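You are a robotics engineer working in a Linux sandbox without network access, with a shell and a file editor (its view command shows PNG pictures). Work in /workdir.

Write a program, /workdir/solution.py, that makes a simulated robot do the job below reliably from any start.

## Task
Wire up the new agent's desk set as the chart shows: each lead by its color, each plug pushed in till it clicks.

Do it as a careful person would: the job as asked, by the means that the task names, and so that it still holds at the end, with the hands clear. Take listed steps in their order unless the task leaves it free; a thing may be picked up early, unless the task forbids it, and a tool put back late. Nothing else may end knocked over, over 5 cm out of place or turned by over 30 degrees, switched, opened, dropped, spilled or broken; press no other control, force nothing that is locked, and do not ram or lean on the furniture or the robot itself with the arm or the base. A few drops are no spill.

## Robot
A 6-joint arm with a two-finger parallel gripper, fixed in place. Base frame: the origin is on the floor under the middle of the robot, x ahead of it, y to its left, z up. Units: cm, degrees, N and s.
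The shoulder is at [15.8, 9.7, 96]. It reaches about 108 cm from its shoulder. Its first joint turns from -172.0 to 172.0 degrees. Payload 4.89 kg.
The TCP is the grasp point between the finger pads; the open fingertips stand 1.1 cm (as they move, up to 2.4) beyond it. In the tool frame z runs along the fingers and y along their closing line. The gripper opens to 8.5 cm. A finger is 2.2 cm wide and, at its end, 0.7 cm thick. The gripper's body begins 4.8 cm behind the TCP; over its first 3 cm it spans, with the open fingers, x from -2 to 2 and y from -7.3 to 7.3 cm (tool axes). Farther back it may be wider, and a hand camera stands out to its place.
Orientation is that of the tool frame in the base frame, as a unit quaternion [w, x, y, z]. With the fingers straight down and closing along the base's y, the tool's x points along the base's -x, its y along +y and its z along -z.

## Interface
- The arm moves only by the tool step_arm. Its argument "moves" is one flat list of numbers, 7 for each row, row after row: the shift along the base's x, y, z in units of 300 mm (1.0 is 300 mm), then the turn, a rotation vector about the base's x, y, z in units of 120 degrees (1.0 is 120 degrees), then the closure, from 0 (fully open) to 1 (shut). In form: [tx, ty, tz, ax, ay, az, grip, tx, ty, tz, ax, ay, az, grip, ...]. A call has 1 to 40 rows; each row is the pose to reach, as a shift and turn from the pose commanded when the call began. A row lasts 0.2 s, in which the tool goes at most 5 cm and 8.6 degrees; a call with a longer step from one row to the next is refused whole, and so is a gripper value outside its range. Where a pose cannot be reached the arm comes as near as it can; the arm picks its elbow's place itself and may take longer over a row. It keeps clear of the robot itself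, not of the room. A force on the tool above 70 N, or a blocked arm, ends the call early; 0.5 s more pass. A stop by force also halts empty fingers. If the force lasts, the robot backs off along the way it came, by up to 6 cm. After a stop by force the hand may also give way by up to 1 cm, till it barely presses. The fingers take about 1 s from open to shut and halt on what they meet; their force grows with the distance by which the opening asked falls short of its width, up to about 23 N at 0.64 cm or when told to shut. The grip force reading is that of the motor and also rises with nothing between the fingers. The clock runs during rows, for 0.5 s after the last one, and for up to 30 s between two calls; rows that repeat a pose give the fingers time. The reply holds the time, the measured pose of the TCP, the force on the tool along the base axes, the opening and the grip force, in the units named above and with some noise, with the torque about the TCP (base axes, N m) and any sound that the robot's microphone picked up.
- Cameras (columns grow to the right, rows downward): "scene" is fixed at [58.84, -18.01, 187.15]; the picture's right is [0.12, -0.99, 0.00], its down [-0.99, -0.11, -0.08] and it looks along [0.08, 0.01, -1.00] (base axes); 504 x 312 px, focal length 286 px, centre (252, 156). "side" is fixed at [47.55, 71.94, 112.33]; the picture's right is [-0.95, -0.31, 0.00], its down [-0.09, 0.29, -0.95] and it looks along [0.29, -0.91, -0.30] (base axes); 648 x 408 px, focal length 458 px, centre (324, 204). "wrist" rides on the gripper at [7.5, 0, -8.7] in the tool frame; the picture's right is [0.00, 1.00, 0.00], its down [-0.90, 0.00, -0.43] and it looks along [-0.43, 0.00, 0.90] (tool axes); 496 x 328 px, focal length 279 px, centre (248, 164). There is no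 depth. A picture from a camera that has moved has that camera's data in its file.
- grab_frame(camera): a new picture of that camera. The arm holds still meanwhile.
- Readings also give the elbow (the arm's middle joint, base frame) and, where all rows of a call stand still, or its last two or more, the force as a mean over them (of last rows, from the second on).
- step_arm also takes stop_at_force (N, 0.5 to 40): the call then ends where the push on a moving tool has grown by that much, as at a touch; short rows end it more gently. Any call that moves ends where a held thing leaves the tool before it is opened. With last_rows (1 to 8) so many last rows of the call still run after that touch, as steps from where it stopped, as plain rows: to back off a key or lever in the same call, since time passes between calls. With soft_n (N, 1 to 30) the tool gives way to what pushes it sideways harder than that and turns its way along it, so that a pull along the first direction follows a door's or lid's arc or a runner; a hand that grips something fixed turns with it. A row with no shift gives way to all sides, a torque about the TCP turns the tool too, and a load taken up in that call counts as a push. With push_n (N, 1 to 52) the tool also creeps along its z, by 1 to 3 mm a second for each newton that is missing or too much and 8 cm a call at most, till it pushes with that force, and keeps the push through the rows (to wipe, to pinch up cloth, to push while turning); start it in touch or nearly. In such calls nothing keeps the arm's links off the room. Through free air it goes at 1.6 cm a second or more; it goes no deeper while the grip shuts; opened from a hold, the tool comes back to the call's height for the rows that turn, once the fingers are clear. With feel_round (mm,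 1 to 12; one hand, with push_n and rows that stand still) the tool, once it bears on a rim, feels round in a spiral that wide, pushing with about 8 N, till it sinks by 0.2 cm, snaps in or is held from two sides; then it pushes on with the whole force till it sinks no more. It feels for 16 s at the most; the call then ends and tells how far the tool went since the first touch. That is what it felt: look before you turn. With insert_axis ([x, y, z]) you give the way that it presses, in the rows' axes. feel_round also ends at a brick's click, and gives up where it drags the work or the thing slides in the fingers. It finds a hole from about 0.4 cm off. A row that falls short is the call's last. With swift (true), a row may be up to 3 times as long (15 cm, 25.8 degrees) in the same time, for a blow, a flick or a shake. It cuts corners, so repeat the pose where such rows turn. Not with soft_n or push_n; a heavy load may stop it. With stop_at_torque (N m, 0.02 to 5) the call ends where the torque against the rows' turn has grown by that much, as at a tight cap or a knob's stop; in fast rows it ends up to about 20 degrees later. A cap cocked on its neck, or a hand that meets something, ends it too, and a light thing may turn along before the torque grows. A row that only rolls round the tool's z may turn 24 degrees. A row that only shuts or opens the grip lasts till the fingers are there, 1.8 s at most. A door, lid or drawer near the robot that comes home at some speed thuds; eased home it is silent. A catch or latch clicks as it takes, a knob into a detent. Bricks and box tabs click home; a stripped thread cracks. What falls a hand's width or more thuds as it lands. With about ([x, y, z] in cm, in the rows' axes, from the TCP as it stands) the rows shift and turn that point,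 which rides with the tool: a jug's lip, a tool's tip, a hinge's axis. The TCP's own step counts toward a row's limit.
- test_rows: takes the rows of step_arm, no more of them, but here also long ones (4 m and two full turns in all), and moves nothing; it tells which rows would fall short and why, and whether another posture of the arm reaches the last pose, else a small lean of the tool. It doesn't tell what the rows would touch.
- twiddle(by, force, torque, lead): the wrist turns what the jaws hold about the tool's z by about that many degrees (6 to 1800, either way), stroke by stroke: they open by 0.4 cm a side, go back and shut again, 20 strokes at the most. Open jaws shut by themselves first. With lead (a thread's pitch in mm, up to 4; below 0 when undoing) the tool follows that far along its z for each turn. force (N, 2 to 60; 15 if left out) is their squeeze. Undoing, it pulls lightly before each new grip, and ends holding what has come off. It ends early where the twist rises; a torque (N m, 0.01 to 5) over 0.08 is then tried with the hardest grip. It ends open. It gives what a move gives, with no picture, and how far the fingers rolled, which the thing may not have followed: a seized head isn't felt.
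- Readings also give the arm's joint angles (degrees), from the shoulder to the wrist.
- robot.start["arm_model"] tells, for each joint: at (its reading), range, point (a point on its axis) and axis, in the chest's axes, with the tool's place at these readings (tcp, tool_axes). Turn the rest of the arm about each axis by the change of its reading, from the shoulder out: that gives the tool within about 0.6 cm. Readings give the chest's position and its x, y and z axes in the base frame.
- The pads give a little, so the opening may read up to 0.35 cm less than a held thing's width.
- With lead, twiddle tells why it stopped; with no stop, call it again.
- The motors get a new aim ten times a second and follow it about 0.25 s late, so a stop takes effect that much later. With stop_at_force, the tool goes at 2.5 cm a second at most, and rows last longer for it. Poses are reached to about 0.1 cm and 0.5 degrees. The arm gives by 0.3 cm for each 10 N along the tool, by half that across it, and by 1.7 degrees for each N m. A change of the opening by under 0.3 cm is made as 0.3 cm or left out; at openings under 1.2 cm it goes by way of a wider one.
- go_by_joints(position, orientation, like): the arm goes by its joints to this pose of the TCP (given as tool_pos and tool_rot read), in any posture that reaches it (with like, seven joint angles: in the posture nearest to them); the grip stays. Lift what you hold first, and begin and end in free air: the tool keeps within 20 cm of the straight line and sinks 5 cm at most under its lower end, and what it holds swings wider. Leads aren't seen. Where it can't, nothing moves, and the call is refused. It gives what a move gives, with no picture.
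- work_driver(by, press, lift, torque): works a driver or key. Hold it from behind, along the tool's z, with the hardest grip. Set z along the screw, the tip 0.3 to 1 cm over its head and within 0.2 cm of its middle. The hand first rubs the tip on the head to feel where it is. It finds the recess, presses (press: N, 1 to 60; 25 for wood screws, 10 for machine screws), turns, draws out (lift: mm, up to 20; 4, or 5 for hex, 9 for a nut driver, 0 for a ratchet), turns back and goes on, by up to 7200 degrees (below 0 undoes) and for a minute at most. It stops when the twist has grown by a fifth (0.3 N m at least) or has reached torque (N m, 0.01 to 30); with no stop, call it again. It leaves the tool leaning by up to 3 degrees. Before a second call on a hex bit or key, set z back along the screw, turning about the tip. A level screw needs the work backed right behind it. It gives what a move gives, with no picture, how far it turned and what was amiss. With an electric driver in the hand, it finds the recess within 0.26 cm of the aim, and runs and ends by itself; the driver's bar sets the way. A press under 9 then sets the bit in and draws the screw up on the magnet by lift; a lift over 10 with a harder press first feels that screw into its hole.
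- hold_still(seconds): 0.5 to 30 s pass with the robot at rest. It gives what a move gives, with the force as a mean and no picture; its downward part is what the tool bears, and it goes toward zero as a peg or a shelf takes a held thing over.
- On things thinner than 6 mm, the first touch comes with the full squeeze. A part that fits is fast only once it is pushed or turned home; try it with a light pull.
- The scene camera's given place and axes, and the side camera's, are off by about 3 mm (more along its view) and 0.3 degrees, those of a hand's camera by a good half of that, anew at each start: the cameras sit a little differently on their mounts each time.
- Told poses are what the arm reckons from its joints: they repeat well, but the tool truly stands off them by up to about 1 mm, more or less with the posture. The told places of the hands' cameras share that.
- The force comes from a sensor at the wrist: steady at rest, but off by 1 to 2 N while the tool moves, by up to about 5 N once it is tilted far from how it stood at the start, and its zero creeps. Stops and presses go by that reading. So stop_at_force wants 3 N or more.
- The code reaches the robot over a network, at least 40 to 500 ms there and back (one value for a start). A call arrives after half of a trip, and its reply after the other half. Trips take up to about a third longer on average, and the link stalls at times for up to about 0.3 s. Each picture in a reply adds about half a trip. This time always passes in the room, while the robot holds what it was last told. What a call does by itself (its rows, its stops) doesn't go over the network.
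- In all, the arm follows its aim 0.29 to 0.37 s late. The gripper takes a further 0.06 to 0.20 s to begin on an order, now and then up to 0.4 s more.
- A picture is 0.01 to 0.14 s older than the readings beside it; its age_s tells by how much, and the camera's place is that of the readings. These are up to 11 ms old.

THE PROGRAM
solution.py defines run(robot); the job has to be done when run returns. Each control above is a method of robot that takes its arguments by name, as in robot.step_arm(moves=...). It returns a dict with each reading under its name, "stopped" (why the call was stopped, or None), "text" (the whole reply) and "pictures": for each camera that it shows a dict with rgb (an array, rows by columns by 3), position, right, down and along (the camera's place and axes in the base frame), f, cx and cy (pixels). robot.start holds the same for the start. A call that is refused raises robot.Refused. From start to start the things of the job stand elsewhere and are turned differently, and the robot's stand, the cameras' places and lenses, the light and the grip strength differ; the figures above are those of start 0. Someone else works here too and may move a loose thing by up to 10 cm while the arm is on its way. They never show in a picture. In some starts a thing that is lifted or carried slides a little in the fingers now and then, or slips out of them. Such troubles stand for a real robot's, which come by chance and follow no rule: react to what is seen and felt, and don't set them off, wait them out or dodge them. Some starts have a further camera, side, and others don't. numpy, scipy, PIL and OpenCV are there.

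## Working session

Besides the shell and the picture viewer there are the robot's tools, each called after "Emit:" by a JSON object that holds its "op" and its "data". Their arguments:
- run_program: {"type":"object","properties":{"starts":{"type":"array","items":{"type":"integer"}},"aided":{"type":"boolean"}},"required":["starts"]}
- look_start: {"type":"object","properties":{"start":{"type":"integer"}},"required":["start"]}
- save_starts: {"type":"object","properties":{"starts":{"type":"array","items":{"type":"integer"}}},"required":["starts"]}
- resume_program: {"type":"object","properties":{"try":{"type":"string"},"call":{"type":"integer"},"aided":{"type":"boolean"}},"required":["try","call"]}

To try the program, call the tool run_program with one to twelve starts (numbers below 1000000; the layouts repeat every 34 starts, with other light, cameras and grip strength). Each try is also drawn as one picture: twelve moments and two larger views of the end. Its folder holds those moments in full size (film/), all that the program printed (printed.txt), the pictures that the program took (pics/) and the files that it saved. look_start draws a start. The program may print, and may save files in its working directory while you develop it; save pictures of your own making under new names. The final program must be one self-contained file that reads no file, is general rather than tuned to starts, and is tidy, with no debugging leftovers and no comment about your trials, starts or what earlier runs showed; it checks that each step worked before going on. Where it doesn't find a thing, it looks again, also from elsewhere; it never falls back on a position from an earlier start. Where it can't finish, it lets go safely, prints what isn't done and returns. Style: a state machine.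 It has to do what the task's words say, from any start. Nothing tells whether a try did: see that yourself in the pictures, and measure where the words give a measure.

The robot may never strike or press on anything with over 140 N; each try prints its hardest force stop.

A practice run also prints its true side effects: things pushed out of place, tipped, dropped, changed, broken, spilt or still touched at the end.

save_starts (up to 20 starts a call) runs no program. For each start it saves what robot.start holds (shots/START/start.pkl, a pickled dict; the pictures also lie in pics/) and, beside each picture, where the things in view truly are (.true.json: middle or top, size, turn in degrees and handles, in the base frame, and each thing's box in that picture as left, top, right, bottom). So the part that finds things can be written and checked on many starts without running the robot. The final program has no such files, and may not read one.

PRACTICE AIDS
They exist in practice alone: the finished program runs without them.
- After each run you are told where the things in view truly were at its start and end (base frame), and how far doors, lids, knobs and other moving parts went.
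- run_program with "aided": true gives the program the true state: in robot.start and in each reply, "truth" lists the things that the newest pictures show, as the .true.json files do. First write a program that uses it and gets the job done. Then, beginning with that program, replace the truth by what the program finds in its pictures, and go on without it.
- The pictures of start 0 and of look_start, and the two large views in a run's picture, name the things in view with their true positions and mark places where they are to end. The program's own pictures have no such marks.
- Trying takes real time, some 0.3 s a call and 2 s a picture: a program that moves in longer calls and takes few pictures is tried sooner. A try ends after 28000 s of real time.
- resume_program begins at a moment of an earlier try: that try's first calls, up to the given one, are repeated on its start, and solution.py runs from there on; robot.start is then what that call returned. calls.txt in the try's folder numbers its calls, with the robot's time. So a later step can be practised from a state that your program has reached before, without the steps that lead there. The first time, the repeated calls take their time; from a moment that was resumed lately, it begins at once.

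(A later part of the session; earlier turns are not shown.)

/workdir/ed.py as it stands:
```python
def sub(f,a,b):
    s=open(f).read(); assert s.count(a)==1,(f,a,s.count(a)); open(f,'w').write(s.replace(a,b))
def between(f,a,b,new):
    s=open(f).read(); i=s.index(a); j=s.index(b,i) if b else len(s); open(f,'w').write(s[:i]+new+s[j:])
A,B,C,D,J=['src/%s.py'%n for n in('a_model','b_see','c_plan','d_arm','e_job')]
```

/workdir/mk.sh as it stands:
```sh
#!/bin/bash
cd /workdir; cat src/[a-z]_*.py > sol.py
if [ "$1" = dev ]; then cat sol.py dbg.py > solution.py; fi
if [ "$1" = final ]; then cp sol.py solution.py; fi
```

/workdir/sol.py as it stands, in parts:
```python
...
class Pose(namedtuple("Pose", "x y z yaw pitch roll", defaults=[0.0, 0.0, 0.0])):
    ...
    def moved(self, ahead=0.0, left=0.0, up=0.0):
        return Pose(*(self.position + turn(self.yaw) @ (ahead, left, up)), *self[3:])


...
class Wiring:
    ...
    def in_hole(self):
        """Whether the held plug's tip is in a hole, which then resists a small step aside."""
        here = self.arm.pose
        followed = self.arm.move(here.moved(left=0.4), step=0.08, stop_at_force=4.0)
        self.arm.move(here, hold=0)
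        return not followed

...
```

```bash
cd /workdir && for s in 306139 561430; do grep -B2 'TEST' runs/032_start$s/printed.txt | grep -v '^--' | awk '/TEST/{print prev2, "|", $0} {prev2=prev; prev=$0}' | sed 's/stopped in row \([0-9]*\).*aske/row\1/; s/  */ /g; s/call//' | cut -c1-140 | sort -k14,14 | awk '{print}' ; done | sed 's/w [0-9.]* 4.0//' | sort -t'|' -k2,2 ; python ir.py 032 | cut -c1-400
```

```text
  (-2.96 -8.49 5.44) F (-1.00 -1.30 -0.40)  row5 | HOLETEST computer LAN (-4.18 0.30 -1.39) True
  (-2.94 -8.40 5.46) F (-0.90 -0.90 -2.20)  row6 | HOLETEST computer LAN (-4.37 -0.92 -1.42) True
  (-2.66 -14.44 5.59) F (-0.50 -0.50 -1.80)  row4 | HOLETEST computer USB 1 (-11.19 0.96 -0.42) True
  (-2.76 -14.54 5.56) F (-6.50 1.80 0.40)  row5 | HOLETEST computer USB 1 (-9.85 1.56 1.02) True
  (-2.76 -20.52 5.58) F (-1.30 0.20 0.40)  row5 | HOLETEST computer USB 2 (-10.94 2.20 1.12) True
  (-2.74 -20.43 5.62) F (-4.60 0.60 -0.80)  row5 | HOLETEST computer USB 2 (-9.30 -0.25 -0.94) True
  (-3.03 28.89 5.49) F (-0.60 -0.70 -2.50)  row5 | HOLETEST headset amp PHONE (-2.57 0.60 -3.99) True
  (-2.94 28.83 5.94) F (-1.10 0.60 -1.20)  row5 | HOLETEST headset amp PHONE (-2.68 0.90 -3.21) True
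  (-2.96 34.27 5.51) F (-0.30 -0.40 -2.00)  row6 | HOLETEST headset amp REC (-2.07 0.56 -1.63) True
  (-2.88 34.24 5.52) F (-1.30 0.10 -1.20)  row5 | HOLETEST headset amp REC (-2.86 0.52 -2.85) True
  (-2.94 -28.35 5.54) F (-1.70 -0.60 -0.90)  row5 | HOLETEST light USB (-11.75 2.51 0.57) True
  (-2.71 -28.27 5.63) F (-5.60 0.09 -1.50)  row4 | HOLETEST light USB (-9.41 0.74 -1.03) True
  (-2.97 0.00 5.33) F (-0.50 -0.30 -2.50)  row5 | HOLETEST outlet DATA (-3.49 0.90 -2.91) True
  (-2.87 0.11 5.44) F (-0.90 -0.70 -1.90)  row6 | HOLETEST outlet DATA (-4.14 0.21 -1.34) True
  (-3.59 21.06 5.55) F (-0.80 -0.60 -2.50)  row5 | HOLETEST phone AMP (-3.30 0.85 -1.59) True
  (-2.98 20.98 5.54) F (-0.80 -1.10 -1.40)  row5 | HOLETEST phone AMP (-3.64 -0.85 -0.80) True
  (-2.90 15.02 5.47) F (-0.80 -0.20 -0.70)  row4 | HOLETEST phone NET (-3.40 -0.61 -1.35) True
  (-2.86 15.07 5.43) F (-2.40 -2.10 -1.10)  row4 | HOLETEST phone NET (-3.41 -0.17 -1.44) True
  (-2.80 9.07 5.45) F (-3.10 -1.00 -2.50)  row4 | HOLETEST phone PC (-4.01 -0.38 -3.38) True
  (-2.95 9.03 5.44) F (-1.40 0.10 -0.40)  row5 | HOLETEST phone PC (-4.16 1.07 0.09) True
  (-3.55 -36.68 5.39) F (-1.50 0.10 -1.20)  row5 | HOLETEST reader USB (-2.30 0.80 -1.20) True
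  (-2.77 -36.68 5.61) F (-0.60 0.20 -1.40)  row4 | HOLETEST reader USB (-9.24 1.66 -1.02) True
  (-2.96 42.06 5.53) F (-1.30 -0.40 -2.60)  row4 | HOLETEST recorder AUDIO (-2.02 0.54 -3.67) True
  (-2.99 41.98 5.58) F (-1.20 -0.00 -0.40)  row5 | HOLETEST recorder AUDIO (-3.07 0.68 0.01) True
  (-3.63 -8.12 6.24) F (-2.10 -0.70 -3.10)  | RIMTEST computer LAN (-0.89 -0.59 -2.18) False
  (-3.60 -8.19 6.16) F (-0.80 0.10 -0.70)  | RIMTEST computer LAN (-1.28 0.29 -0.38) False
  (-3.13 -14.15 6.30) F (-1.90 -1.00 -2.00)  | RIMTEST computer USB 1 (-0.31 -0.01 -1.81) False
  (-3.19 -14.14 6.33) F (-0.70 0.50 0.20)  | RIMTEST computer USB 1 (-0.89 0.59 0.06) False
  (-3.16 -20.08 6.36) F (-1.90 -0.70 -1.70)  | RIMTEST computer USB 2 (-0.67 -0.33 -2.21) False
  (-3.19 -20.14 6.31) F (-2.60 -0.50 -0.10)  | RIMTEST computer USB 2 (-1.17 0.48 -0.40) False
  (-3.75 29.22 6.33) F (-1.60 -0.50 -1.60)  | RIMTEST headset amp PHONE (-0.90 -0.54 -1.43) False
  (-3.68 29.17 6.75) F (0.10 0.10 -0.40)  | RIMTEST headset amp PHONE (-1.26 0.58 -0.92) False
  (-3.69 34.60 6.29) F (-1.60 -1.30 -2.40)  | RIMTEST headset amp REC (-0.75 0.10 -2.51) False
  (-3.60 34.58 6.24) F (-5.50 -1.50 0.10)  | RIMTEST headset amp REC (-3.62 0.07 0.39) False
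  (-3.38 -27.96 6.30) F (-0.50 0.50 -0.90)  | RIMTEST light USB (-0.86 0.57 -0.43) False
  (-3.13 -27.95 6.42) F (-1.30 -0.30 -1.90)  | RIMTEST light USB (-1.00 0.12 -1.96) False
  (-3.63 0.27 6.15) F (0.20 0.10 -0.60)  | RIMTEST outlet DATA (-0.15 0.51 -0.55) False
  (-3.57 0.33 6.21) F (-2.10 -1.80 -1.90)  | RIMTEST outlet DATA (-0.80 -0.52 -2.06) False
  (-3.61 21.42 6.30) F (0.10 -0.10 -0.30)  | RIMTEST phone AMP (-0.55 0.39 -0.61) False
  (-4.27 21.41 6.32) F (-1.00 -0.70 -1.50)  | RIMTEST phone AMP (-0.71 0.20 -2.12) False
  (-3.49 15.42 6.25) F (-1.80 -0.90 -1.70)  | RIMTEST phone NET (-0.22 -0.36 -1.68) False
  (-3.55 15.36 6.17) F (0.10 -0.10 -0.70)  | RIMTEST phone NET (-0.53 0.37 -0.23) False
  (-3.47 9.41 6.27) F (-2.10 -0.60 -1.60)  | RIMTEST phone PC (-0.54 0.43 -2.25) False
  (-3.66 9.36 6.28) F (-0.50 0.10 -0.20)  | RIMTEST phone PC (-0.73 0.36 -0.54) False
  (-3.19 -36.37 6.35) F (-1.70 -0.80 -0.70)  | RIMTEST reader USB (-0.50 -0.17 -1.45) False
  (-3.96 -36.38 6.10) F (-1.00 1.10 -1.00)  | RIMTEST reader USB (-1.13 1.22 -0.97) False
  (-3.68 42.39 6.24) F (-1.30 -1.30 -1.90)  | RIMTEST recorder AUDIO (-0.77 0.06 -1.50) False
  (-3.72 42.38 6.31) F (-0.70 0.30 0.00)  | RIMTEST recorder AUDIO (-1.05 0.57 -0.35) False
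306139 t=924 plugged 12  long surveys 0 | #30 THUD | #30 stop (-16.72 -22.32 8.80) F (-0.40 0.10 -0.10) w 0.0 7.0 the held thing left the | #30 t236 RECOVER after carry | #47 ora(-20.6 -19.3 5 f0.92) c1.5 | #48 rim x1 | #83 gre(-21.4 39.7 80 f0.93) CORD | #86 gre(-14.8 40.6 42 f0.93) c5.2
561430 t=908 plugged 12  long surveys 0 | #65 yel(-18.3 6.0 -2 f0.78) CORD | #79 t878 REGRIP after check_ports
```

```bash
cd /workdir && python - <<'EOF'
from ed import *
sub(J,"here.moved(left=0.4), step=0.08","here.moved(left=0.55), step=0.08")
EOF
./mk.sh dev; cp -r src src_033; python -c "
import random; random.seed(13)
for want in (0,7,9,11,15,16,18,20,23,24,28,29):
    while True:
        n=random.randrange(100000,999999)
        if n%34==want: print(n,end=', '); break"
```

```text
236538, 232431, 115133, 462785, 489139, 346884, 945252, 312922, 349203, 476806, 774786, 625731, 
```

Emit:
{"op": "run_program", "data": {"starts": [236538,232431,115133,462785,489139,346884,945252,312922,349203,476806,774786,625731]}}

```text
start 236538: the program ran to its end; ended at 786 s after 493 calls; force stops 0; side effects: none; picture: runs/033_start236538/film.png
truly, at the start (base frame, cm): red lead middle [66.0, 7.6, 74.3]; red plug middle [77.1, 10.7, 74.5], turned -89.0 degrees; red plug middle [77.2, 4.7, 74.5], turned -89.0 degrees; green lead middle [61.8, 23.3, 74.3]; green plug middle [73.3, 24.3, 74.5], turned -100.0 degrees; green plug middle [72.3, 18.4, 74.5], turned -100.0 degrees; blue lead middle [61.6, -22.4, 74.3]; blue plug middle [72.8, -19.4, 74.6], turned -90.0 degrees; blue plug middle [72.7, -25.4, 74.6], turned -90.0 degrees; yellow lead middle [71.7, -5.1, 74.3]; yellow plug middle [82.3, -0.6, 74.6], turned -82.0 degrees; yellow plug middle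 [83.1, -6.5, 74.6], turned -82.0 degrees; purple lead middle [68.6, -54.6, 74.3]; purple plug middle [79.2, -50.6, 74.5], turned -85.0 degrees; purple plug middle [79.7, -56.5, 74.5], turned -85.0 degrees; orange lead middle [60.6, -39.0, 74.3]
truly, at the end (base frame, cm): red lead middle [74.3, 22.5, 75.8]; red plug middle [85.3, 26.5, 77.3], turned -90.0 degrees; red plug middle [85.4, 18.7, 77.3], turned -90.0 degrees; green lead middle [74.5, 9.2, 75.8]; green plug middle [85.3, 13.3, 77.3], turned -90.0 degrees; green plug middle [85.3, 5.5, 77.3], turned -90.0 degrees; blue lead middle [74.7, -7.9, 75.8]; blue plug middle [85.3, -0.5, 77.3], turned -90.0 degrees; blue plug middle [85.3, -15.5, 77.3], turned -90.0 degrees; yellow lead middle [75.0, -15.3, 75.7]; yellow plug middle [85.3, -6.5, 77.3], turned -90.0 degrees; yellow plug middle [85.3, -24.0, 77.3], turned -90.0 degrees; purple lead middle [74.6, -36.8, 75.7]; purple plug middle [85.1, -30.0, 77.2], turned -90.0 degrees; purple plug middle [85.1, -43.8, 77.3], turned -90.0 degrees; orange lead middle [74.8, -44.2, 75.8]
                                                                                                                                                                                                                                                                                                                                                                                                                                                                                                                                                                                                                                                                                                                                                                                                                                                                                                                                                                                                                                                                                                                                                                                                                                                                                                                                        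                                                                                                                                                                                                                                                                                                                                                                                                                                                                                                                                                                                                                                                                                                                                                                                                                                                                                                                                                                                                                                                                                                        
SUMMARY t=786 plugged 12 {'make_room': 3, 'inspect': 14, 'grasp': 14, 'draw_out': 1, 'carry': 13, 'find_hole': 12, 'lay_down': 1, 'recover': 1} []

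start 232431: the program ran to its end; ended at 824 s after 488 calls; force stops 0; side effects: none; picture: runs/033_start232431/film.png
truly, at the start (base frame, cm): red lead middle [45.3, -0.6, 74.3]; red plug middle [56.9, -0.3, 74.5], turned -104.0 degrees; red plug middle [55.5, -6.2, 74.5], turned -104.0 degrees; green lead middle [49.9, 17.9, 74.3]; green plug middle [57.9, 26.3, 74.5], turned -58.0 degrees; green plug middle [61.0, 21.2, 74.5], turned -58.0 degrees; blue lead middle [55.1, -14.8, 74.3]; blue plug middle [65.9, -18.7, 74.6], turned -125.0 degrees; blue plug middle [62.5, -23.7, 74.6], turned -125.0 degrees; yellow lead middle [54.0, -9.1, 74.7]; yellow plug middle [64.5, -5.1, 74.6], turned -82.0 degrees; yellow plug middle [65.4, -11.0, 74.6], turned -82.0 degrees; purple lead middle [51.4, -50.2, 74.3]; purple plug middle [60.2, -43.0, 74.5], turned -66.0 degrees; purple plug middle [62.6, -48.4, 74.5], turned -66.0 degrees; orange lead middle [56.0, -30.2, 74.3]
truly, at the end (base frame, cm): red lead middle [59.3, 22.7, 75.8]; red plug middle [70.3, 26.5, 77.3], turned -90.0 degrees; red plug middle [70.3, 18.7, 77.3], turned -90.0 degrees; green lead middle [59.3, 9.5, 75.8]; green plug middle [70.3, 13.3, 77.3], turned -90.0 degrees; green plug middle [70.3, 5.5, 77.3], turned -90.0 degrees; blue lead middle [59.7, -7.9, 75.8]; blue plug middle [70.3, -0.5, 77.3], turned -90.0 degrees; blue plug middle [70.3, -15.5, 77.3], turned -90.0 degrees; yellow lead middle [60.0, -14.9, 75.8]; yellow plug middle [70.3, -6.5, 77.3], turned -90.0 degrees; yellow plug middle [70.3, -24.0, 77.3], turned -90.0 degrees; purple lead middle [59.6, -36.9, 75.8]; purple plug middle [70.1, -30.0, 77.3], turned -90.0 degrees; purple plug middle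 [70.1, -43.8, 77.3], turned -90.0 degrees; orange lead middle [59.8, -44.1, 75.7]
                                                                                                                                                                                                                                                                                                                                                                                                                                                                                                                                                                                                                                                                                                                                                                                                                                                                                                                                                                                                                                                                                                                                                                                                                                                                                                                                                                                                                                                                                                                                                                                                                                                                                                                                                                                                                                                                                                                                                                                                                                                                                                                                                                                                                                                                                                                                                                                                             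                                                 
SUMMARY t=824 plugged 12 {'make_room': 3, 'inspect': 14, 'grasp': 14, 'draw_out': 2, 'carry': 12, 'find_hole': 12, 'lay_down': 2} []

start 115133: the program ran to its end; ended at 965 s after 595 calls; force stops 0; side effects: none; picture: runs/033_start115133/film.png
truly, at the start (base frame, cm): red lead middle [57.2, -11.1, 74.3]; red plug middle [67.3, -5.2, 74.5], turned -75.0 degrees; red plug middle [68.9, -11.0, 74.5], turned -75.0 degrees; green lead middle [53.5, 5.5, 74.3]; green plug middle [64.8, 8.3, 74.5], turned -91.0 degrees; green plug middle [64.6, 2.3, 74.5], turned -91.0 degrees; blue lead middle [57.8, -41.0, 74.3]; blue plug middle [66.0, -32.8, 74.6], turned -60.0 degrees; blue plug middle [69.0, -38.0, 74.6], turned -60.0 degrees; yellow lead middle [55.7, -23.1, 74.3]; yellow plug middle [67.1, -21.4, 74.6], turned -97.0 degrees; yellow plug middle [66.4, -27.4, 74.6], turned -97.0 degrees; purple lead middle [59.4, -70.8, 74.3]; purple plug middle [69.0, -64.7, 74.5], turned -73.0 degrees; purple plug middle [70.7, -70.4, 74.5], turned -73.0 degrees; orange lead middle [56.7, -54.3, 74.3]
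truly, at the end (base frame, cm): red lead middle [64.3, 7.6, 75.8]; red plug middle [75.3, 11.5, 77.3], turned -90.0 degrees; red plug middle [75.3, 3.7, 77.3], turned -90.0 degrees; green lead middle [64.3, -6.1, 75.8]; green plug middle [75.3, -1.7, 77.3], turned -90.0 degrees; green plug middle [75.3, -9.5, 77.3], turned -90.0 degrees; blue lead middle [64.7, -23.0, 75.7]; blue plug middle [75.3, -15.5, 77.3], turned -90.0 degrees; blue plug middle [75.3, -30.5, 77.3], turned -90.0 degrees; yellow lead middle [65.5, -29.9, 76.0]; yellow plug middle [75.3, -21.5, 77.3], turned -90.0 degrees; yellow plug middle [75.3, -39.0, 77.3], turned -90.0 degrees; purple lead middle [64.6, -51.9, 75.7]; purple plug middle [75.1, -45.0, 77.3], turned -90.0 degrees; purple plug middle [75.1, -58.8, 77.3], turned -90.0 degrees; orange lead middle [64.8, -59.3, 75.9]
                                                                                                                                                                                                                                                                                                                                                                                                                                                                                                                                                                                                                                                                                                                                                                                                                                                                                                                                                                                                                                                                                                                                                                                                                                                                                                                                                                                                                                                                                                                                                                                           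                                                                                                                                                                                                                                                                                                                                                                                                                                                                                                                                                                                                                                                                                                                                                                                                                                                      
SUMMARY t=965 plugged 12 {'make_room': 3, 'inspect': 15, 'grasp': 15, 'draw_out': 3, 'carry': 12, 'find_hole': 12, 'regrip': 1, 'lay_down': 3} []

start 462785: the program ran to its end; ended at 1056 s after 545 calls; force stops 0; side effects: none; picture: runs/033_start462785/film.png
truly, at the start (base frame, cm): red lead middle [60.6, -6.7, 74.3]; red plug middle [71.9, -3.9, 74.5], turned -91.0 degrees; red plug middle [71.8, -9.9, 74.5], turned -91.0 degrees; green lead middle [63.9, 11.0, 74.3]; green plug middle [75.5, 10.6, 74.5], turned -107.0 degrees; green plug middle [73.8, 4.8, 74.5], turned -107.0 degrees; blue lead middle [54.9, -30.7, 74.4]; blue plug middle [63.8, -23.2, 74.7], turned -65.0 degrees; blue plug middle [66.3, -28.7, 74.6], turned -65.0 degrees; yellow lead middle [61.1, -23.0, 74.3]; yellow plug middle [69.4, -14.9, 74.6], turned -61.0 degrees; yellow plug middle [72.3, -20.2, 74.6], turned -61.0 degrees; purple lead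 middle [51.8, -52.4, 74.2]; purple plug middle [63.0, -50.4, 74.5], turned -95.0 degrees; purple plug middle [62.5, -56.3, 74.5], turned -95.0 degrees; orange lead middle [64.1, -39.1, 74.3]
truly, at the end (base frame, cm): red lead middle [69.3, 12.6, 75.8]; red plug middle [80.4, 16.5, 77.3], turned -90.0 degrees; red plug middle [80.4, 8.7, 77.3], turned -90.0 degrees; green lead middle [69.4, -1.4, 75.7]; green plug middle [80.3, 3.3, 77.3], turned -90.0 degrees; green plug middle [80.3, -4.5, 77.3], turned -90.0 degrees; blue lead middle [69.7, -18.0, 75.8]; blue plug middle [80.3, -10.6, 77.3], turned -90.0 degrees; blue plug middle [80.3, -25.5, 77.3], turned -90.0 degrees; yellow lead middle [70.0, -25.2, 75.7]; yellow plug middle [80.3, -16.5, 77.3], turned -90.0 degrees; yellow plug middle [80.3, -34.0, 77.3], turned -90.0 degrees; purple lead middle [69.6, -46.9, 75.8]; purple plug middle [80.1, -40.0, 77.3], turned -90.0 degrees; purple plug middle [80.1, -53.9, 77.3], turned -90.0 degrees; orange lead middle [69.8, -54.1, 75.7]
                                                                                                                                                                                                                                                                                                                                                                                                                                                                                                                                                                                                                                                                                                                                                                                                                                                                                                                                                                                                                                                                                                                                                                                                                                                                                                                                                                                           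                                                                                                                                                                                                                                                                                                                                                                                                                                                                                                                                                                                                                                                                                                                                                                                                                                                                                                                                                                                                                                                                  
SUMMARY t=1055 plugged 12 {'make_room': 4, 'inspect': 15, 'grasp': 15, 'draw_out': 3, 'carry': 12, 'find_hole': 12, 'lay_down': 3} []

start 489139: the program ran to its end; ended at 687 s after 437 calls; force stops 0; side effects: none; picture: runs/033_start489139/film.png
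truly, at the start (base frame, cm): red lead middle [61.7, 1.4, 74.3]; red plug middle [73.7, 1.8, 74.5], turned -130.0 degrees; red plug middle [69.9, -2.8, 74.5], turned -130.0 degrees; green lead middle [54.5, 6.4, 74.3]; green plug middle [65.3, 10.8, 74.5], turned -83.0 degrees; green plug middle [66.0, 4.8, 74.5], turned -83.0 degrees; blue lead middle [52.3, -41.1, 74.3]; blue plug middle [61.3, -33.7, 74.6], turned -66.0 degrees; blue plug middle [63.7, -39.2, 74.6], turned -66.0 degrees; yellow lead middle [53.0, -19.3, 74.3]; yellow plug middle [64.6, -19.3, 74.6], turned -105.0 degrees; yellow plug middle [63.0, -25.1, 74.6], turned -105.0 degrees; purple lead middle [61.7, -56.7, 74.3]; purple plug middle [73.5, -55.2, 74.5], turned -121.0 degrees; purple plug middle [70.4, -60.4, 74.5], turned -121.0 degrees; orange lead middle [54.6, -52.4, 74.3]
truly, at the end (base frame, cm): red lead middle [65.9, 3.3, 75.8]; red plug middle [75.3, 11.5, 77.3], turned -90.0 degrees; red plug middle [75.4, 3.7, 77.3], turned -90.0 degrees; green lead middle [64.3, -5.7, 75.8]; green plug middle [75.3, -1.7, 77.3], turned -90.0 degrees; green plug middle [75.3, -9.5, 77.3], turned -90.0 degrees; blue lead middle [64.7, -23.0, 75.7]; blue plug middle [75.3, -15.5, 77.3], turned -90.0 degrees; blue plug middle [75.3, -30.5, 77.3], turned -90.0 degrees; yellow lead middle [64.9, -30.3, 75.8]; yellow plug middle [75.3, -21.5, 77.3], turned -90.0 degrees; yellow plug middle [75.3, -39.0, 77.3], turned -90.0 degrees; purple lead middle [65.1, -54.2, 75.8]; purple plug middle [75.1, -45.0, 77.3], turned -90.0 degrees; purple plug middle [75.1, -58.8, 77.3], turned -90.0 degrees; orange lead middle [64.8, -59.2, 75.9]
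                                                                                                                                                                                                                                                                                                                                                                                                                                                                                                                                                                                                                                                                                                                                                                                                                                                                                                                                                                                                                                                                                                                                                                                                                                                                                                                                                                                                                                                                                                                                                                                                                                                                                                                                                                                                                                                                                                                                                                                                                                                                                                                                                                                                                                                                                                                                                                                                                                                                                            
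SUMMARY t=687 plugged 12 {'make_room': 3, 'inspect': 12, 'grasp': 12, 'carry': 12, 'find_hole': 12} []

start 346884: the program ran to its end; ended at 1034 s after 518 calls; force stops 0; side effects: none; picture: runs/033_start346884/film.png
truly, at the start (base frame, cm): red lead middle [60.9, 2.1, 74.3]; red plug middle [72.0, 6.1, 74.5], turned -79.0 degrees; red plug middle [72.0, -0.1, 74.5], turned -86.0 degrees; green lead middle [65.3, 11.5, 74.3]; green plug middle [75.9, 16.4, 74.5], turned -80.0 degrees; green plug middle [76.9, 10.5, 74.5], turned -80.0 degrees; blue lead middle [64.7, -19.0, 74.3]; blue plug middle [76.1, -21.0, 74.6], turned -115.0 degrees; blue plug middle [73.6, -26.4, 74.6], turned -115.0 degrees; yellow lead middle [66.7, -8.3, 74.3]; yellow plug middle [78.3, -7.9, 74.6], turned -99.0 degrees; yellow plug middle [76.9, -13.7, 74.6], turned -103.0 degrees; purple lead middle [67.1, -48.8, 74.3]; purple plug middle [78.8, -47.8, 74.5], turned -99.0 degrees; purple plug middle [77.0, -53.6, 74.5], turned -98.0 degrees; orange lead middle [63.9, -44.0, 74.4]
truly, at the end (base frame, cm): red lead middle [69.3, 17.6, 75.7]; red plug middle [80.4, 21.5, 77.3], turned -90.0 degrees; red plug middle [80.3, 13.7, 77.3], turned -90.0 degrees; green lead middle [69.4, 3.4, 75.7]; green plug middle [80.4, 8.3, 77.3], turned -90.0 degrees; green plug middle [80.3, 0.5, 77.3], turned -90.0 degrees; blue lead middle [69.7, -13.0, 75.7]; blue plug middle [80.3, -5.5, 77.3], turned -90.0 degrees; blue plug middle [80.3, -20.6, 77.3], turned -90.0 degrees; yellow lead middle [70.0, -20.3, 75.7]; yellow plug middle [80.3, -11.5, 77.3], turned -90.0 degrees; yellow plug middle [80.3, -29.1, 77.3], turned -90.0 degrees; purple lead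 middle [70.1, -44.1, 75.9]; purple plug middle [80.1, -35.1, 77.3], turned -90.0 degrees; purple plug middle [80.1, -48.9, 77.3], turned -90.0 degrees; orange lead middle [69.8, -48.1, 75.9]
                                                                                                                                                                                                                                                                                                                                                                                                                                                                                                                                                                                                                                                                                                                                                                                                                                                                                                                                                                                                                                                                                                                                                                                                                                                                                                                                                                                                                                                                                                                                                                                                                                                                                                                                                                                                                                                                                                                                                                                                                                                                                                                                                                                                                                                                                                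                                                                                                                                                             
SUMMARY t=1034 plugged 12 {'make_room': 2, 'inspect': 16, 'grasp': 16, 'draw_out': 4, 'carry': 12, 'find_hole': 12, 'lay_down': 4} []

start 945252: the program ran to its end; ended at 842 s after 457 calls; force stops 0; side effects: none; picture: runs/033_start945252/film.png
truly, at the start (base frame, cm): red lead middle [62.3, 7.7, 74.3]; red plug middle [73.3, 11.4, 74.5], turned -87.0 degrees; red plug middle [73.6, 5.4, 74.5], turned -87.0 degrees; green lead middle [59.8, 19.7, 74.3]; green plug middle [68.4, 27.6, 74.5], turned -63.0 degrees; green plug middle [71.2, 22.2, 74.5], turned -63.0 degrees; blue lead middle [56.9, -19.9, 74.4]; blue plug middle [67.7, -15.8, 74.6], turned -84.0 degrees; blue plug middle [68.3, -21.8, 74.7], turned -85.0 degrees; yellow lead middle [67.1, -23.4, 74.3]; yellow plug middle [75.7, -15.6, 74.6], turned -63.0 degrees; yellow plug middle [78.4, -21.0, 74.6], turned -63.0 degrees; purple lead middle [53.8, -37.6, 74.3]; purple plug middle [64.8, -40.2, 74.5], turned -119.0 degrees; purple plug middle [61.9, -45.5, 74.5], turned -119.0 degrees; orange lead middle [66.1, -38.2, 74.3]
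truly, at the end (base frame, cm): red lead middle [69.3, 22.7, 75.8]; red plug middle [80.4, 26.5, 77.3], turned -90.0 degrees; red plug middle [80.4, 18.7, 77.3], turned -90.0 degrees; green lead middle [69.3, 9.3, 75.8]; green plug middle [80.4, 13.3, 77.3], turned -90.0 degrees; green plug middle [80.4, 5.5, 77.3], turned -90.0 degrees; blue lead middle [69.7, -8.0, 75.7]; blue plug middle [80.3, -0.5, 77.3], turned -90.0 degrees; blue plug middle [80.3, -15.5, 77.3], turned -90.0 degrees; yellow lead middle [69.9, -15.2, 75.9]; yellow plug middle [80.3, -6.5, 77.3], turned -90.0 degrees; yellow plug middle [80.3, -24.0, 77.3], turned -90.0 degrees; purple lead middle [69.7, -36.6, 75.8]; purple plug middle [80.1, -30.1, 77.3], turned -90.0 degrees; purple plug middle [80.1, -43.9, 77.3], turned -90.0 degrees; orange lead middle [69.8, -44.2, 75.8]
                                                                                                                                                                                                                                                                                                                                                                                                                                                                                                                                                                                                                                                                                                                                                                                                                                                                                                                                                                                                                                                                                                                                                                                                                                                                                                                                                                                                                                                                                                                                                                                              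                                                                                                                                                                                                                                                                                                                                                                                                                                                                                                                                                                                                                                                                                                                                                                                                                                                                
SUMMARY t=842 plugged 12 {'make_room': 3, 'inspect': 13, 'grasp': 13, 'draw_out': 1, 'carry': 12, 'find_hole': 12, 'lay_down': 1} []

start 312922: the program ran to its end; ended at 1043 s after 563 calls; force stops 0; side effects: none; picture: runs/033_start312922/film.png
truly, at the start (base frame, cm): red lead middle [52.9, -17.2, 74.3]; red plug middle [63.6, -12.7, 74.5], turned -82.0 degrees; red plug middle [64.4, -18.6, 74.5], turned -82.0 degrees; green lead middle [54.6, 13.8, 74.3]; green plug middle [65.7, 10.5, 74.5], turned -121.0 degrees; green plug middle [62.6, 5.4, 74.5], turned -121.0 degrees; blue lead middle [44.9, -40.3, 74.3]; blue plug middle [55.4, -35.6, 74.6], turned -81.0 degrees; blue plug middle [56.4, -41.6, 74.6], turned -81.0 degrees; yellow lead middle [56.0, -31.7, 74.3]; yellow plug middle [66.7, -28.1, 74.6], turned -82.0 degrees; yellow plug middle [67.5, -34.1, 74.6], turned -82.0 degrees; purple lead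 middle [43.7, -56.5, 74.3]; purple plug middle [54.8, -53.9, 74.5], turned -92.0 degrees; purple plug middle [54.5, -59.9, 74.5], turned -92.0 degrees; orange lead middle [55.9, -56.5, 74.4]
truly, at the end (base frame, cm): red lead middle [59.3, 2.7, 75.8]; red plug middle [70.3, 6.5, 77.3], turned -90.0 degrees; red plug middle [70.4, -1.3, 77.3], turned -90.0 degrees; green lead middle [59.3, -10.7, 75.8]; green plug middle [70.3, -6.7, 77.3], turned -90.0 degrees; green plug middle [70.3, -14.5, 77.3], turned -90.0 degrees; blue lead middle [59.7, -27.9, 75.8]; blue plug middle [70.3, -20.5, 77.3], turned -90.0 degrees; blue plug middle [70.3, -35.5, 77.3], turned -90.0 degrees; yellow lead middle [60.0, -34.9, 75.7]; yellow plug middle [70.3, -26.5, 77.3], turned -90.0 degrees; yellow plug middle [70.3, -44.0, 77.3], turned -90.0 degrees; purple lead middle [59.6, -56.9, 75.8]; purple plug middle [70.1, -50.0, 77.3], turned -90.0 degrees; purple plug middle [70.1, -63.8, 77.3], turned -90.0 degrees; orange lead middle [61.1, -61.0, 75.8]
                                                                                                                                                                                                                                                                                                                                                                                                                                                                                                                                                                                                                                                                                                                                                                                                                                                                                                                                                                                                                                                                                                                                                                                                                                                                                                                                                                                         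                                                                                                                                                                                                                                                                                                                                                                                                                                                                                                                                                                                                                                                                                                                                                                                                                                                                                                                                                                                                                                                                    
SUMMARY t=1043 plugged 12 {'make_room': 3, 'inspect': 14, 'grasp': 14, 'draw_out': 2, 'carry': 12, 'find_hole': 12, 'lay_down': 2} []

start 349203: the program ran to its end; ended at 852 s after 444 calls; force stops 0; side effects: none; picture: runs/033_start349203/film.png
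truly, at the start (base frame, cm): red lead middle [65.9, -12.2, 74.3]; red plug middle [77.3, -10.1, 74.5], turned -94.0 degrees; red plug middle [76.9, -16.1, 74.5], turned -94.0 degrees; green lead middle [57.1, 0.6, 74.3]; green plug middle [68.6, 0.1, 74.5], turned -107.0 degrees; green plug middle [66.9, -5.6, 74.5], turned -107.0 degrees; blue lead middle [65.5, -42.2, 74.3]; blue plug middle [74.4, -34.8, 74.6], turned -65.0 degrees; blue plug middle [76.9, -40.2, 74.6], turned -65.0 degrees; yellow lead middle [65.0, -29.6, 74.3]; yellow plug middle [74.6, -23.4, 74.6], turned -72.0 degrees; yellow plug middle [76.5, -29.1, 74.6], turned -72.0 degrees; purple lead middle [52.7, -53.7, 74.3]; purple plug middle [64.1, -54.6, 74.5], turned -110.0 degrees; purple plug middle [62.0, -60.2, 74.5], turned -110.0 degrees; orange lead middle [61.8, -52.3, 74.3]
truly, at the end (base frame, cm): red lead middle [69.3, 2.5, 75.8]; red plug middle [80.4, 6.5, 77.3], turned -90.0 degrees; red plug middle [80.3, -1.3, 77.3], turned -90.0 degrees; green lead middle [69.6, -12.1, 75.7]; green plug middle [80.3, -6.7, 77.3], turned -90.0 degrees; green plug middle [80.3, -14.5, 77.3], turned -90.0 degrees; blue lead middle [69.7, -28.0, 75.7]; blue plug middle [80.3, -20.5, 77.3], turned -90.0 degrees; blue plug middle [80.3, -35.6, 77.3], turned -90.0 degrees; yellow lead middle [69.9, -35.3, 75.8]; yellow plug middle [80.3, -26.5, 77.3], turned -90.0 degrees; yellow plug middle [80.3, -44.0, 77.3], turned -90.0 degrees; purple lead middle [69.6, -56.8, 75.8]; purple plug middle [80.1, -50.1, 77.3], turned -90.0 degrees; purple plug middle [80.1, -63.9, 77.3], turned -90.0 degrees; orange lead middle [69.8, -64.3, 75.6]
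                                                                                                                                                                                                                                                                                                                                                                                                                                                                                                                                                                                                                                                                                                                                                                                                                                                                                                                                                                                                                                                                                                                                                                                                                                                                                                                                                                                                                                                                                                                                                                                                                                                                                                                                                                                                                                                                                                                                                                                                                                                                                                                                                                                                                                                                                                                                                                                                                                                                               
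SUMMARY t=852 plugged 12 {'make_room': 2, 'inspect': 12, 'grasp': 12, 'carry': 12, 'find_hole': 12, 'regrip': 1} []

start 476806: the program ran to its end; ended at 788 s after 466 calls; force stops 0; side effects: none; picture: runs/033_start476806/film.png
truly, at the start (base frame, cm): red lead middle [64.4, 12.1, 74.3]; red plug middle [76.0, 13.0, 74.5], turned -101.0 degrees; red plug middle [74.9, 7.1, 74.5], turned -101.0 degrees; green lead middle [66.3, 31.4, 74.3]; green plug middle [77.3, 27.7, 74.5], turned -123.0 degrees; green plug middle [74.0, 22.7, 74.5], turned -123.0 degrees; blue lead middle [55.7, -20.9, 74.3]; blue plug middle [64.8, -13.8, 74.6], turned -67.0 degrees; blue plug middle [67.2, -19.4, 74.6], turned -67.0 degrees; yellow lead middle [63.9, -5.8, 74.3]; yellow plug middle [73.5, 0.7, 74.6], turned -71.0 degrees; yellow plug middle [75.4, -5.0, 74.6], turned -71.0 degrees; purple lead middle [60.7, -49.1, 74.3]; purple plug middle [72.1, -48.6, 74.5], turned -103.0 degrees; purple plug middle [70.7, -54.4, 74.5], turned -103.0 degrees; orange lead middle [65.2, -34.5, 74.3]
truly, at the end (base frame, cm): red lead middle [69.3, 23.2, 75.8]; red plug middle [80.3, 26.5, 77.3], turned -90.0 degrees; red plug middle [80.2, 18.7, 77.3], turned -90.0 degrees; green lead middle [69.3, 9.3, 75.8]; green plug middle [80.3, 13.3, 77.3], turned -90.0 degrees; green plug middle [80.3, 5.5, 77.3], turned -90.0 degrees; blue lead middle [69.7, -7.9, 75.8]; blue plug middle [80.3, -0.5, 77.3], turned -90.0 degrees; blue plug middle [80.3, -15.5, 77.3], turned -90.0 degrees; yellow lead middle [70.0, -15.3, 75.7]; yellow plug middle [80.3, -6.5, 77.3], turned -90.0 degrees; yellow plug middle [80.3, -24.0, 77.3], turned -90.0 degrees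; purple lead middle [69.6, -36.8, 75.8]; purple plug middle [80.1, -30.0, 77.3], turned -90.0 degrees; purple plug middle [80.1, -43.8, 77.3], turned -90.0 degrees; orange lead middle [69.8, -44.1, 75.7]
                                                                                                                                                                                                                                                                                                                                                                                                                                                                                                                                                                                                                                                                                                                                                                                                                                                                                                                                                                                                                                                                                                                                                                                                                                                                                                                                                                                                                                                                                                                                                                                                                                                                                                                                                                                                                                                                                                                                                                                                                                                                                                                                                                                                                                                                                   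                                                                                                                                                                                                         
SUMMARY t=788 plugged 12 {'make_room': 3, 'inspect': 12, 'grasp': 12, 'carry': 12, 'find_hole': 12} []

start 774786: the program ran to its end; ended at 763 s after 419 calls; force stops 0; side effects: none; picture: runs/033_start774786/film.png
truly, at the start (base frame, cm): red lead middle [66.6, 0.5, 74.3]; red plug middle [78.1, -1.1, 74.5], turned -113.0 degrees; red plug middle [75.8, -6.6, 74.5], turned -113.0 degrees; green lead middle [63.6, 23.8, 74.3]; green plug middle [74.4, 19.5, 74.5], turned -127.0 degrees; green plug middle [70.8, 14.7, 74.5], turned -127.0 degrees; blue lead middle [65.8, -27.5, 74.3]; blue plug middle [76.9, -30.7, 74.6], turned -121.0 degrees; blue plug middle [73.8, -35.8, 74.6], turned -121.0 degrees; yellow lead middle [60.3, -15.2, 74.3]; yellow plug middle [71.4, -18.1, 74.6], turned -120.0 degrees; yellow plug middle [68.5, -23.3, 74.6], turned -120.0 degrees; purple lead middle [57.4, -65.0, 74.3]; purple plug middle [65.9, -57.4, 74.5], turned -64.0 degrees; purple plug middle [68.6, -62.8, 74.5], turned -64.0 degrees; orange lead middle [51.4, -44.5, 74.2]
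truly, at the end (base frame, cm): red lead middle [69.3, 12.5, 75.8]; red plug middle [80.4, 16.5, 77.3], turned -90.0 degrees; red plug middle [80.3, 8.7, 77.3], turned -90.0 degrees; green lead middle [69.3, -0.7, 75.7]; green plug middle [80.3, 3.3, 77.3], turned -90.0 degrees; green plug middle [80.3, -4.5, 77.3], turned -90.0 degrees; blue lead middle [69.7, -18.0, 75.7]; blue plug middle [80.3, -10.5, 77.3], turned -90.0 degrees; blue plug middle [80.3, -25.5, 77.3], turned -90.0 degrees; yellow lead middle [69.9, -25.3, 75.8]; yellow plug middle [80.3, -16.5, 77.3], turned -90.0 degrees; yellow plug middle [80.3, -34.0, 77.3], turned -90.0 degrees; purple lead middle [69.6, -46.8, 75.7]; purple plug middle [80.1, -40.0, 77.3], turned -90.0 degrees; purple plug middle [80.1, -53.8, 77.3], turned -90.0 degrees; orange lead middle [69.8, -54.1, 75.9]
                                                                                                                                                                                                                                                                                                                                                                                                                                                                                                                                                                                                                                                                                                                                                                                                                                                                                                                                                                                                                                                                                                                                                                                                                                                                                                                                                                                                                                                                                                                                                                                           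                                                                                                                                                                                                                                                                                                                                                                                                                                                                                                                                                                                                                                                                                                                                                                                                                                                                                                 
SUMMARY t=763 plugged 12 {'make_room': 2, 'inspect': 12, 'grasp': 12, 'carry': 12, 'find_hole': 12} []

start 625731: the program ran to its end; ended at 885 s after 520 calls; force stops 0; side effects: none; picture: runs/033_start625731/film.png
truly, at the start (base frame, cm): red lead middle [56.7, -6.2, 74.3]; red plug middle [65.5, 1.2, 74.5], turned -65.0 degrees; red plug middle [68.1, -4.2, 74.5], turned -65.0 degrees; green lead middle [55.7, 14.0, 74.3]; green plug middle [67.2, 12.2, 74.5], turned -114.0 degrees; green plug middle [64.8, 6.7, 74.5], turned -114.0 degrees; blue lead middle [44.2, -24.7, 74.3]; blue plug middle [55.0, -20.4, 74.6], turned -82.0 degrees; blue plug middle [55.7, -27.1, 74.6], turned -87.0 degrees; yellow lead middle [57.1, -18.5, 74.3]; yellow plug middle [66.2, -11.3, 74.6], turned -67.0 degrees; yellow plug middle [68.5, -16.8, 74.6], turned -66.0 degrees; purple lead middle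 [52.4, -44.4, 74.3]; purple plug middle [63.6, -46.3, 74.5], turned -115.0 degrees; purple plug middle [61.1, -51.7, 74.5], turned -115.0 degrees; orange lead middle [55.4, -36.3, 74.3]
truly, at the end (base frame, cm): red lead middle [59.3, 17.5, 75.7]; red plug middle [70.3, 21.5, 77.3], turned -90.0 degrees; red plug middle [70.3, 13.7, 77.3], turned -90.0 degrees; green lead middle [59.6, 2.9, 75.7]; green plug middle [70.3, 8.3, 77.3], turned -90.0 degrees; green plug middle [70.3, 0.5, 77.3], turned -90.0 degrees; blue lead middle [59.7, -13.0, 75.7]; blue plug middle [70.3, -5.5, 77.3], turned -90.0 degrees; blue plug middle [70.3, -20.5, 77.3], turned -90.0 degrees; yellow lead middle [59.9, -20.2, 75.7]; yellow plug middle [70.3, -11.5, 77.3], turned -90.0 degrees; yellow plug middle [70.3, -29.0, 77.3], turned -90.0 degrees; purple lead middle [59.6, -41.9, 75.8]; purple plug middle [70.1, -35.0, 77.3], turned -90.0 degrees; purple plug middle [70.1, -48.8, 77.3], turned -90.0 degrees; orange lead middle [59.8, -49.1, 75.8]
                                                                                                                                                                                                                                                                                                                                                                                                                                                                                                                                                                                                                                                                                                                                                                                                                                                                                                                                                                                                                                                                                                                                                                                                                                                                                                                                                                                                  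                                                                                                                                                                                                                                                                                                                                                                                                                                                                                                                                                                                                                                                                                                                                                                                                                                                                                                                                                                                                                                                                             
SUMMARY t=885 plugged 12 {'make_room': 4, 'inspect': 12, 'grasp': 12, 'carry': 12, 'find_hole': 12, 'regrip': 2} []
```

```bash
cd /workdir && python ir.py 033 | cut -c1-420; grep -A14 'carry.*seat (\S* 34\.' runs/033_start476806/printed.txt | sed 's/the force on the tool changed by as much as was aske/FORCE/; s/stopped in //' | cut -c1-130; grep 'rear y=34' runs/033_start476806/printed.txt; echo; grep -A11 'carry.*seat (\S* -\?0\.' runs/028_start306139/printed.txt | sed 's/the force on the tool changed by as much as was aske/FORCE/; s/stopped in //' | cut -c1-130;  grep 'rear y=-\?0\.' runs/028_start306139/printed.txt
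```

```text
115133 t=965 plugged 12  long surveys 6 | #81 ora(-20.3 -19.6 84 f0.88) CORD | #98 yel(-19.6 7.5 6 f0.78) CORD | #105 yel(-19.9 10.1 84 f0.87) CORD | #117 t943 REGRIP after check_ports
232431 t=824 plugged 12  long surveys 0 | #18 gre(-13.5 41.3 63 f0.94) CORD | #73 blu(-17.5 1.1 -7 f0.83) CORD
236538 t=786 plugged 12  long surveys 1 | #33 gre(-19.9 41.4 85 f0.92) CORD | #76 stop (-23.24 -2.87 8.77) F (-1.20 0.60 -0.60) w 0.0 7.0 the held thing left the  | #76 t667 RECOVER after carry
312922 t=1043 plugged 12  long surveys 13 | #24 ora(-6.2 -21.8 59 f0.88) CORD | #56 pur(-19.2 -24.9 -25 f0.84) CORD
346884 t=1034 plugged 12  long surveys 0 | #27 gre(-19.5 34.0 22 f0.93) CORD | #76 pur(-2.6 -33.4 -4 f0.93) CORD | #79 pur(-2.6 -33.6 -10 f0.93) CORD | #82 pur(-3.7 -33.7 -5 f0.93) CORD
349203 t=852 plugged 12  long surveys 0 | #12 ora(-9.3 -20.6 -7 f0.91) c1.5 | #13 rim x1 | #83 t836 REGRIP after check_ports
462785 t=1055 plugged 12  long surveys 0 | #60 gre(-20.6 39.5 82 f0.94) CORD | #82 blu(-15.8 1.9 -7 f0.89) CORD | #89 blu(-18.8 -3.6 -80 f0.90) CORD
476806 t=788 plugged 12  long surveys 7 | 
489139 t=687 plugged 12  long surveys 0 | 
625731 t=885 plugged 12  long surveys 5 | #28 t190 REGRIP after press_home | #28 t210 REGRIP after press_home
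774786 t=763 plugged 12  long surveys 0 | 
945252 t=842 plugged 12  long surveys 0 | #63 pur(-19.5 -30.0 -29 f0.93) CORD
532 #65 carry [0.2s] seat (-2.32 34.17 5.57 0.00 18.18) w 1.09
      call (-4.21 34.15 5.59) F (-0.20 2.00 0.00) w 1.09 8.0  
      call (-3.13 34.17 5.52) F (-6.41 2.51 -0.69) w 1.09 13.0  
537 #65 find_hole [0.0s] 
      call (-2.29 34.16 5.50) F (6.60 1.20 -2.40) w 1.09 12.789934033287636 row 9: FORCE snap
      call (-2.30 34.16 5.50) F (5.28 1.40 -2.95) w 1.09 None  
      call (-2.28 34.16 5.53) F (-6.41 1.34 -0.97) w 1.09 None  
      call (-2.28 34.16 5.53) F (-6.40 1.40 -1.00) w 1.09 None  
544 #65 press_home [0.0s] 
548 #65 release [0.0s] 
552 #66 survey [0.4s] ora(-5.2 -20.6 6 f0.86) ora(-6.0 -14.7 8 f0.81) pur(-9.5 -33.0 -13 f0.85) pur(-10.8 -38.9 -14 f0.82)
552 #66 choose [0.4s] ora(-5.2 -20.6 6 f0.86) -> reader USB then make_room
      call (-22.33 -33.19 2.47) F (0.30 0.10 1.40) w 0.0 4.0 row 7: FORCE 
571 #66 make_room [0.0s] pur(-9.5 -33.0 -13 f0.85) pur(-10.8 -38.9 -14 f0.82) end (-38.10 -32.48) survey
574 #67 survey [0.6s] ora(-5.2 -20.6 7 f0.87) ora(-5.9 -14.7 8 f0.81) pur(-21.2 -31.1 -6 f0.84) pur(-21.7 -36.9 -8 f0.82)
      rear y=34.2 0.08 0.00 fit 0.95
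      rear y=34.2 0.00 0.00 fit 0.94

713 #78 carry [0.2s] seat (-2.29 -0.04 5.45 0.00 17.66) w 1.52
      call (-3.98 -0.05 5.53) F (-0.40 0.40 -0.60) w 1.52 8.0  
      call (-3.97 -0.06 5.38) F (-0.20 0.40 -0.30) w 1.52 8.0  
      call (-3.97 -0.05 5.51) F (-0.10 0.50 -0.60) w 1.52 8.0  
      call (-3.04 -0.02 5.43) F (-6.05 1.54 -2.03) w 1.48 13.0  
720 #78 find_hole [0.0s] 
      call (-2.30 -0.02 5.40) F (6.70 -0.40 -2.30) w 1.48 13.049292702710677 row 9: FORCE snap
      call (-2.31 -0.03 5.39) F (6.10 0.50 -2.87) w 1.48 None  
      call (-2.27 -0.04 5.42) F (-6.69 2.63 -1.78) w 1.48 None  
      call (-2.27 -0.04 5.42) F (-6.70 2.50 -1.70) w 1.48 None  
726 #78 press_home [0.0s] 
730 #78 release [0.0s] 
      rear y=-0.0 0.00 0.04 fit 0.96
      rear y=0.0 0.00 0.00 fit 0.97
```

```bash
cd /workdir && awk '$2>536 && $2<545' runs/033_start476806/calls.txt; cat > solution.py <<'EOF'
import numpy as np
def run(robot):
    def show(tag,r):
        t=robot.grab_frame(camera='scene'); w=robot.grab_frame(camera='wrist')
        print(tag,r['tool_pos'],r.get('mean force',r['force']),r.get('heard'),[(x['centre']) for x in t.get('truth',[])+w.get('truth',[]) if x['name']=='red plug'])
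    g=1.0
    show('start',robot.step_arm(moves=[0,0,0,0,0,0,g]*2))
    for k in range(6):
        show(k,robot.step_arm(moves=[0.1/30,0,0,0,0,0,g]+[0.2/30,0,0,0,0,0,g]*3))
    show('back',robot.step_arm(moves=[-0.5/30,0,0,0,0,0,g]+[-0.9/30,0,0,0,0,0,g]*3))
    show('open',robot.step_arm(moves=[0,0,0,0,0,0,0.75]*5))
    show('up',robot.step_arm(moves=[0,0,3/30,0,0,0,0.75]*3))
EOF
```

```text
320 537.1 s step_arm
321 539.5 s step_arm
322 540.8 s step_arm
323 542.8 s step_arm
324 543.9 s step_arm
```

Emit:
{"op": "resume_program", "data": {"try": "033_start476806", "call": 321, "aided": true}}

```text
start 476806: the program ran to its end; ended at 561 s after 30 calls; force stops 0; side effects: none; picture: runs/034_start476806/film.png
truly, at the start (base frame, cm): red lead middle [64.4, 12.1, 74.3]; red plug middle [76.0, 13.0, 74.5], turned -101.0 degrees; red plug middle [74.9, 7.1, 74.5], turned -101.0 degrees; green lead middle [66.3, 31.4, 74.3]; green plug middle [77.3, 27.7, 74.5], turned -123.0 degrees; green plug middle [74.0, 22.7, 74.5], turned -123.0 degrees; blue lead middle [55.7, -20.9, 74.3]; blue plug middle [64.8, -13.8, 74.6], turned -67.0 degrees; blue plug middle [67.2, -19.4, 74.6], turned -67.0 degrees; yellow lead middle [63.9, -5.8, 74.3]; yellow plug middle [73.5, 0.7, 74.6], turned -71.0 degrees; yellow plug middle [75.4, -5.0, 74.6], turned -71.0 degrees; purple lead middle [60.7, -49.1, 74.3]; purple plug middle [72.1, -48.6, 74.5], turned -103.0 degrees; purple plug middle [70.7, -54.4, 74.5], turned -103.0 degrees; orange lead middle [65.2, -34.5, 74.3]
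truly, at the end (base frame, cm): red lead middle [69.3, 23.1, 75.8]; red plug middle [80.3, 26.5, 77.3], turned -90.0 degrees; red plug middle [80.3, 18.7, 77.3], turned -90.0 degrees; green lead middle [69.3, 9.3, 75.8]; green plug middle [80.3, 13.3, 77.3], turned -90.0 degrees; green plug middle [80.3, 5.5, 77.3], turned -90.0 degrees; blue lead middle [69.7, -7.9, 75.8]; blue plug middle [80.3, -0.5, 77.3], turned -90.0 degrees; blue plug middle [80.3, -15.5, 77.3], turned -90.0 degrees; yellow lead middle [70.0, -15.3, 75.7]; yellow plug middle [80.3, -6.5, 77.3], turned -90.0 degrees; yellow plug middle [80.3, -24.0, 77.3], turned -90.0 degrees; purple lead middle [60.7, -49.1, 74.3]; purple plug middle [72.1, -48.6, 74.5], turned -103.0 degrees; purple plug middle [70.7, -54.4, 74.5], turned -103.0 degrees; orange lead middle [65.2, -34.5, 74.3]
start [79.25, 18.71, 79.54] [5.28, 1.4, -2.95] None [[80.3, 26.5, 77.3], [80.2, 18.7, 77.3], [80.3, 26.5, 77.3], [80.2, 18.7, 77.3]]
0 [79.26, 18.71, 79.55] [-0.36, 1.19, -2.24] None [[80.3, 26.5, 77.3], [80.2, 18.7, 77.3], [80.3, 26.5, 77.3], [80.2, 18.7, 77.3]]
1 [79.27, 18.71, 79.56] [-3.72, 1.13, -1.82] None [[80.3, 26.5, 77.3], [80.2, 18.7, 77.3], [80.3, 26.5, 77.3], [80.2, 18.7, 77.3]]
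2 [79.35, 18.69, 79.54] [-7.56, 1.37, 0.1] None [[80.3, 26.5, 77.3], [80.3, 18.7, 77.3], [80.3, 26.5, 77.3], [80.3, 18.7, 77.3]]
3 [79.36, 18.7, 79.55] [-13.13, -0.86, 1.81] None [[80.3, 26.5, 77.3], [80.3, 18.7, 77.3], [80.3, 26.5, 77.3], [80.3, 18.7, 77.3]]
4 [79.37, 18.7, 79.56] [-19.67, -1.16, 2.77] None [[80.3, 26.5, 77.3], [80.3, 18.7, 77.3], [80.3, 26.5, 77.3], [80.3, 18.7, 77.3]]
5 [79.38, 18.7, 79.57] [-26.15, -1.22, 3.79] None [[80.3, 26.5, 77.3], [80.3, 18.7, 77.3], [80.3, 26.5, 77.3], [80.3, 18.7, 77.3]]
back [79.34, 18.7, 79.53] [-2.17, 1.06, -0.92] None [[80.3, 26.5, 77.3], [80.3, 18.7, 77.3], [80.3, 26.5, 77.3], [80.3, 18.7, 77.3]]
open [79.34, 18.69, 79.62] [-0.27, 1.54, 0.35] None [[80.3, 26.5, 77.3], [80.3, 18.7, 77.3], [80.3, 26.5, 77.3], [80.3, 18.7, 77.3]]
up [79.32, 18.7, 82.62] [-0.28, 1.85, 0.21] None [[80.3, 26.5, 77.3], [80.3, 18.7, 77.3], [80.3, 26.5, 77.3], [80.3, 18.7, 77.3]]
```

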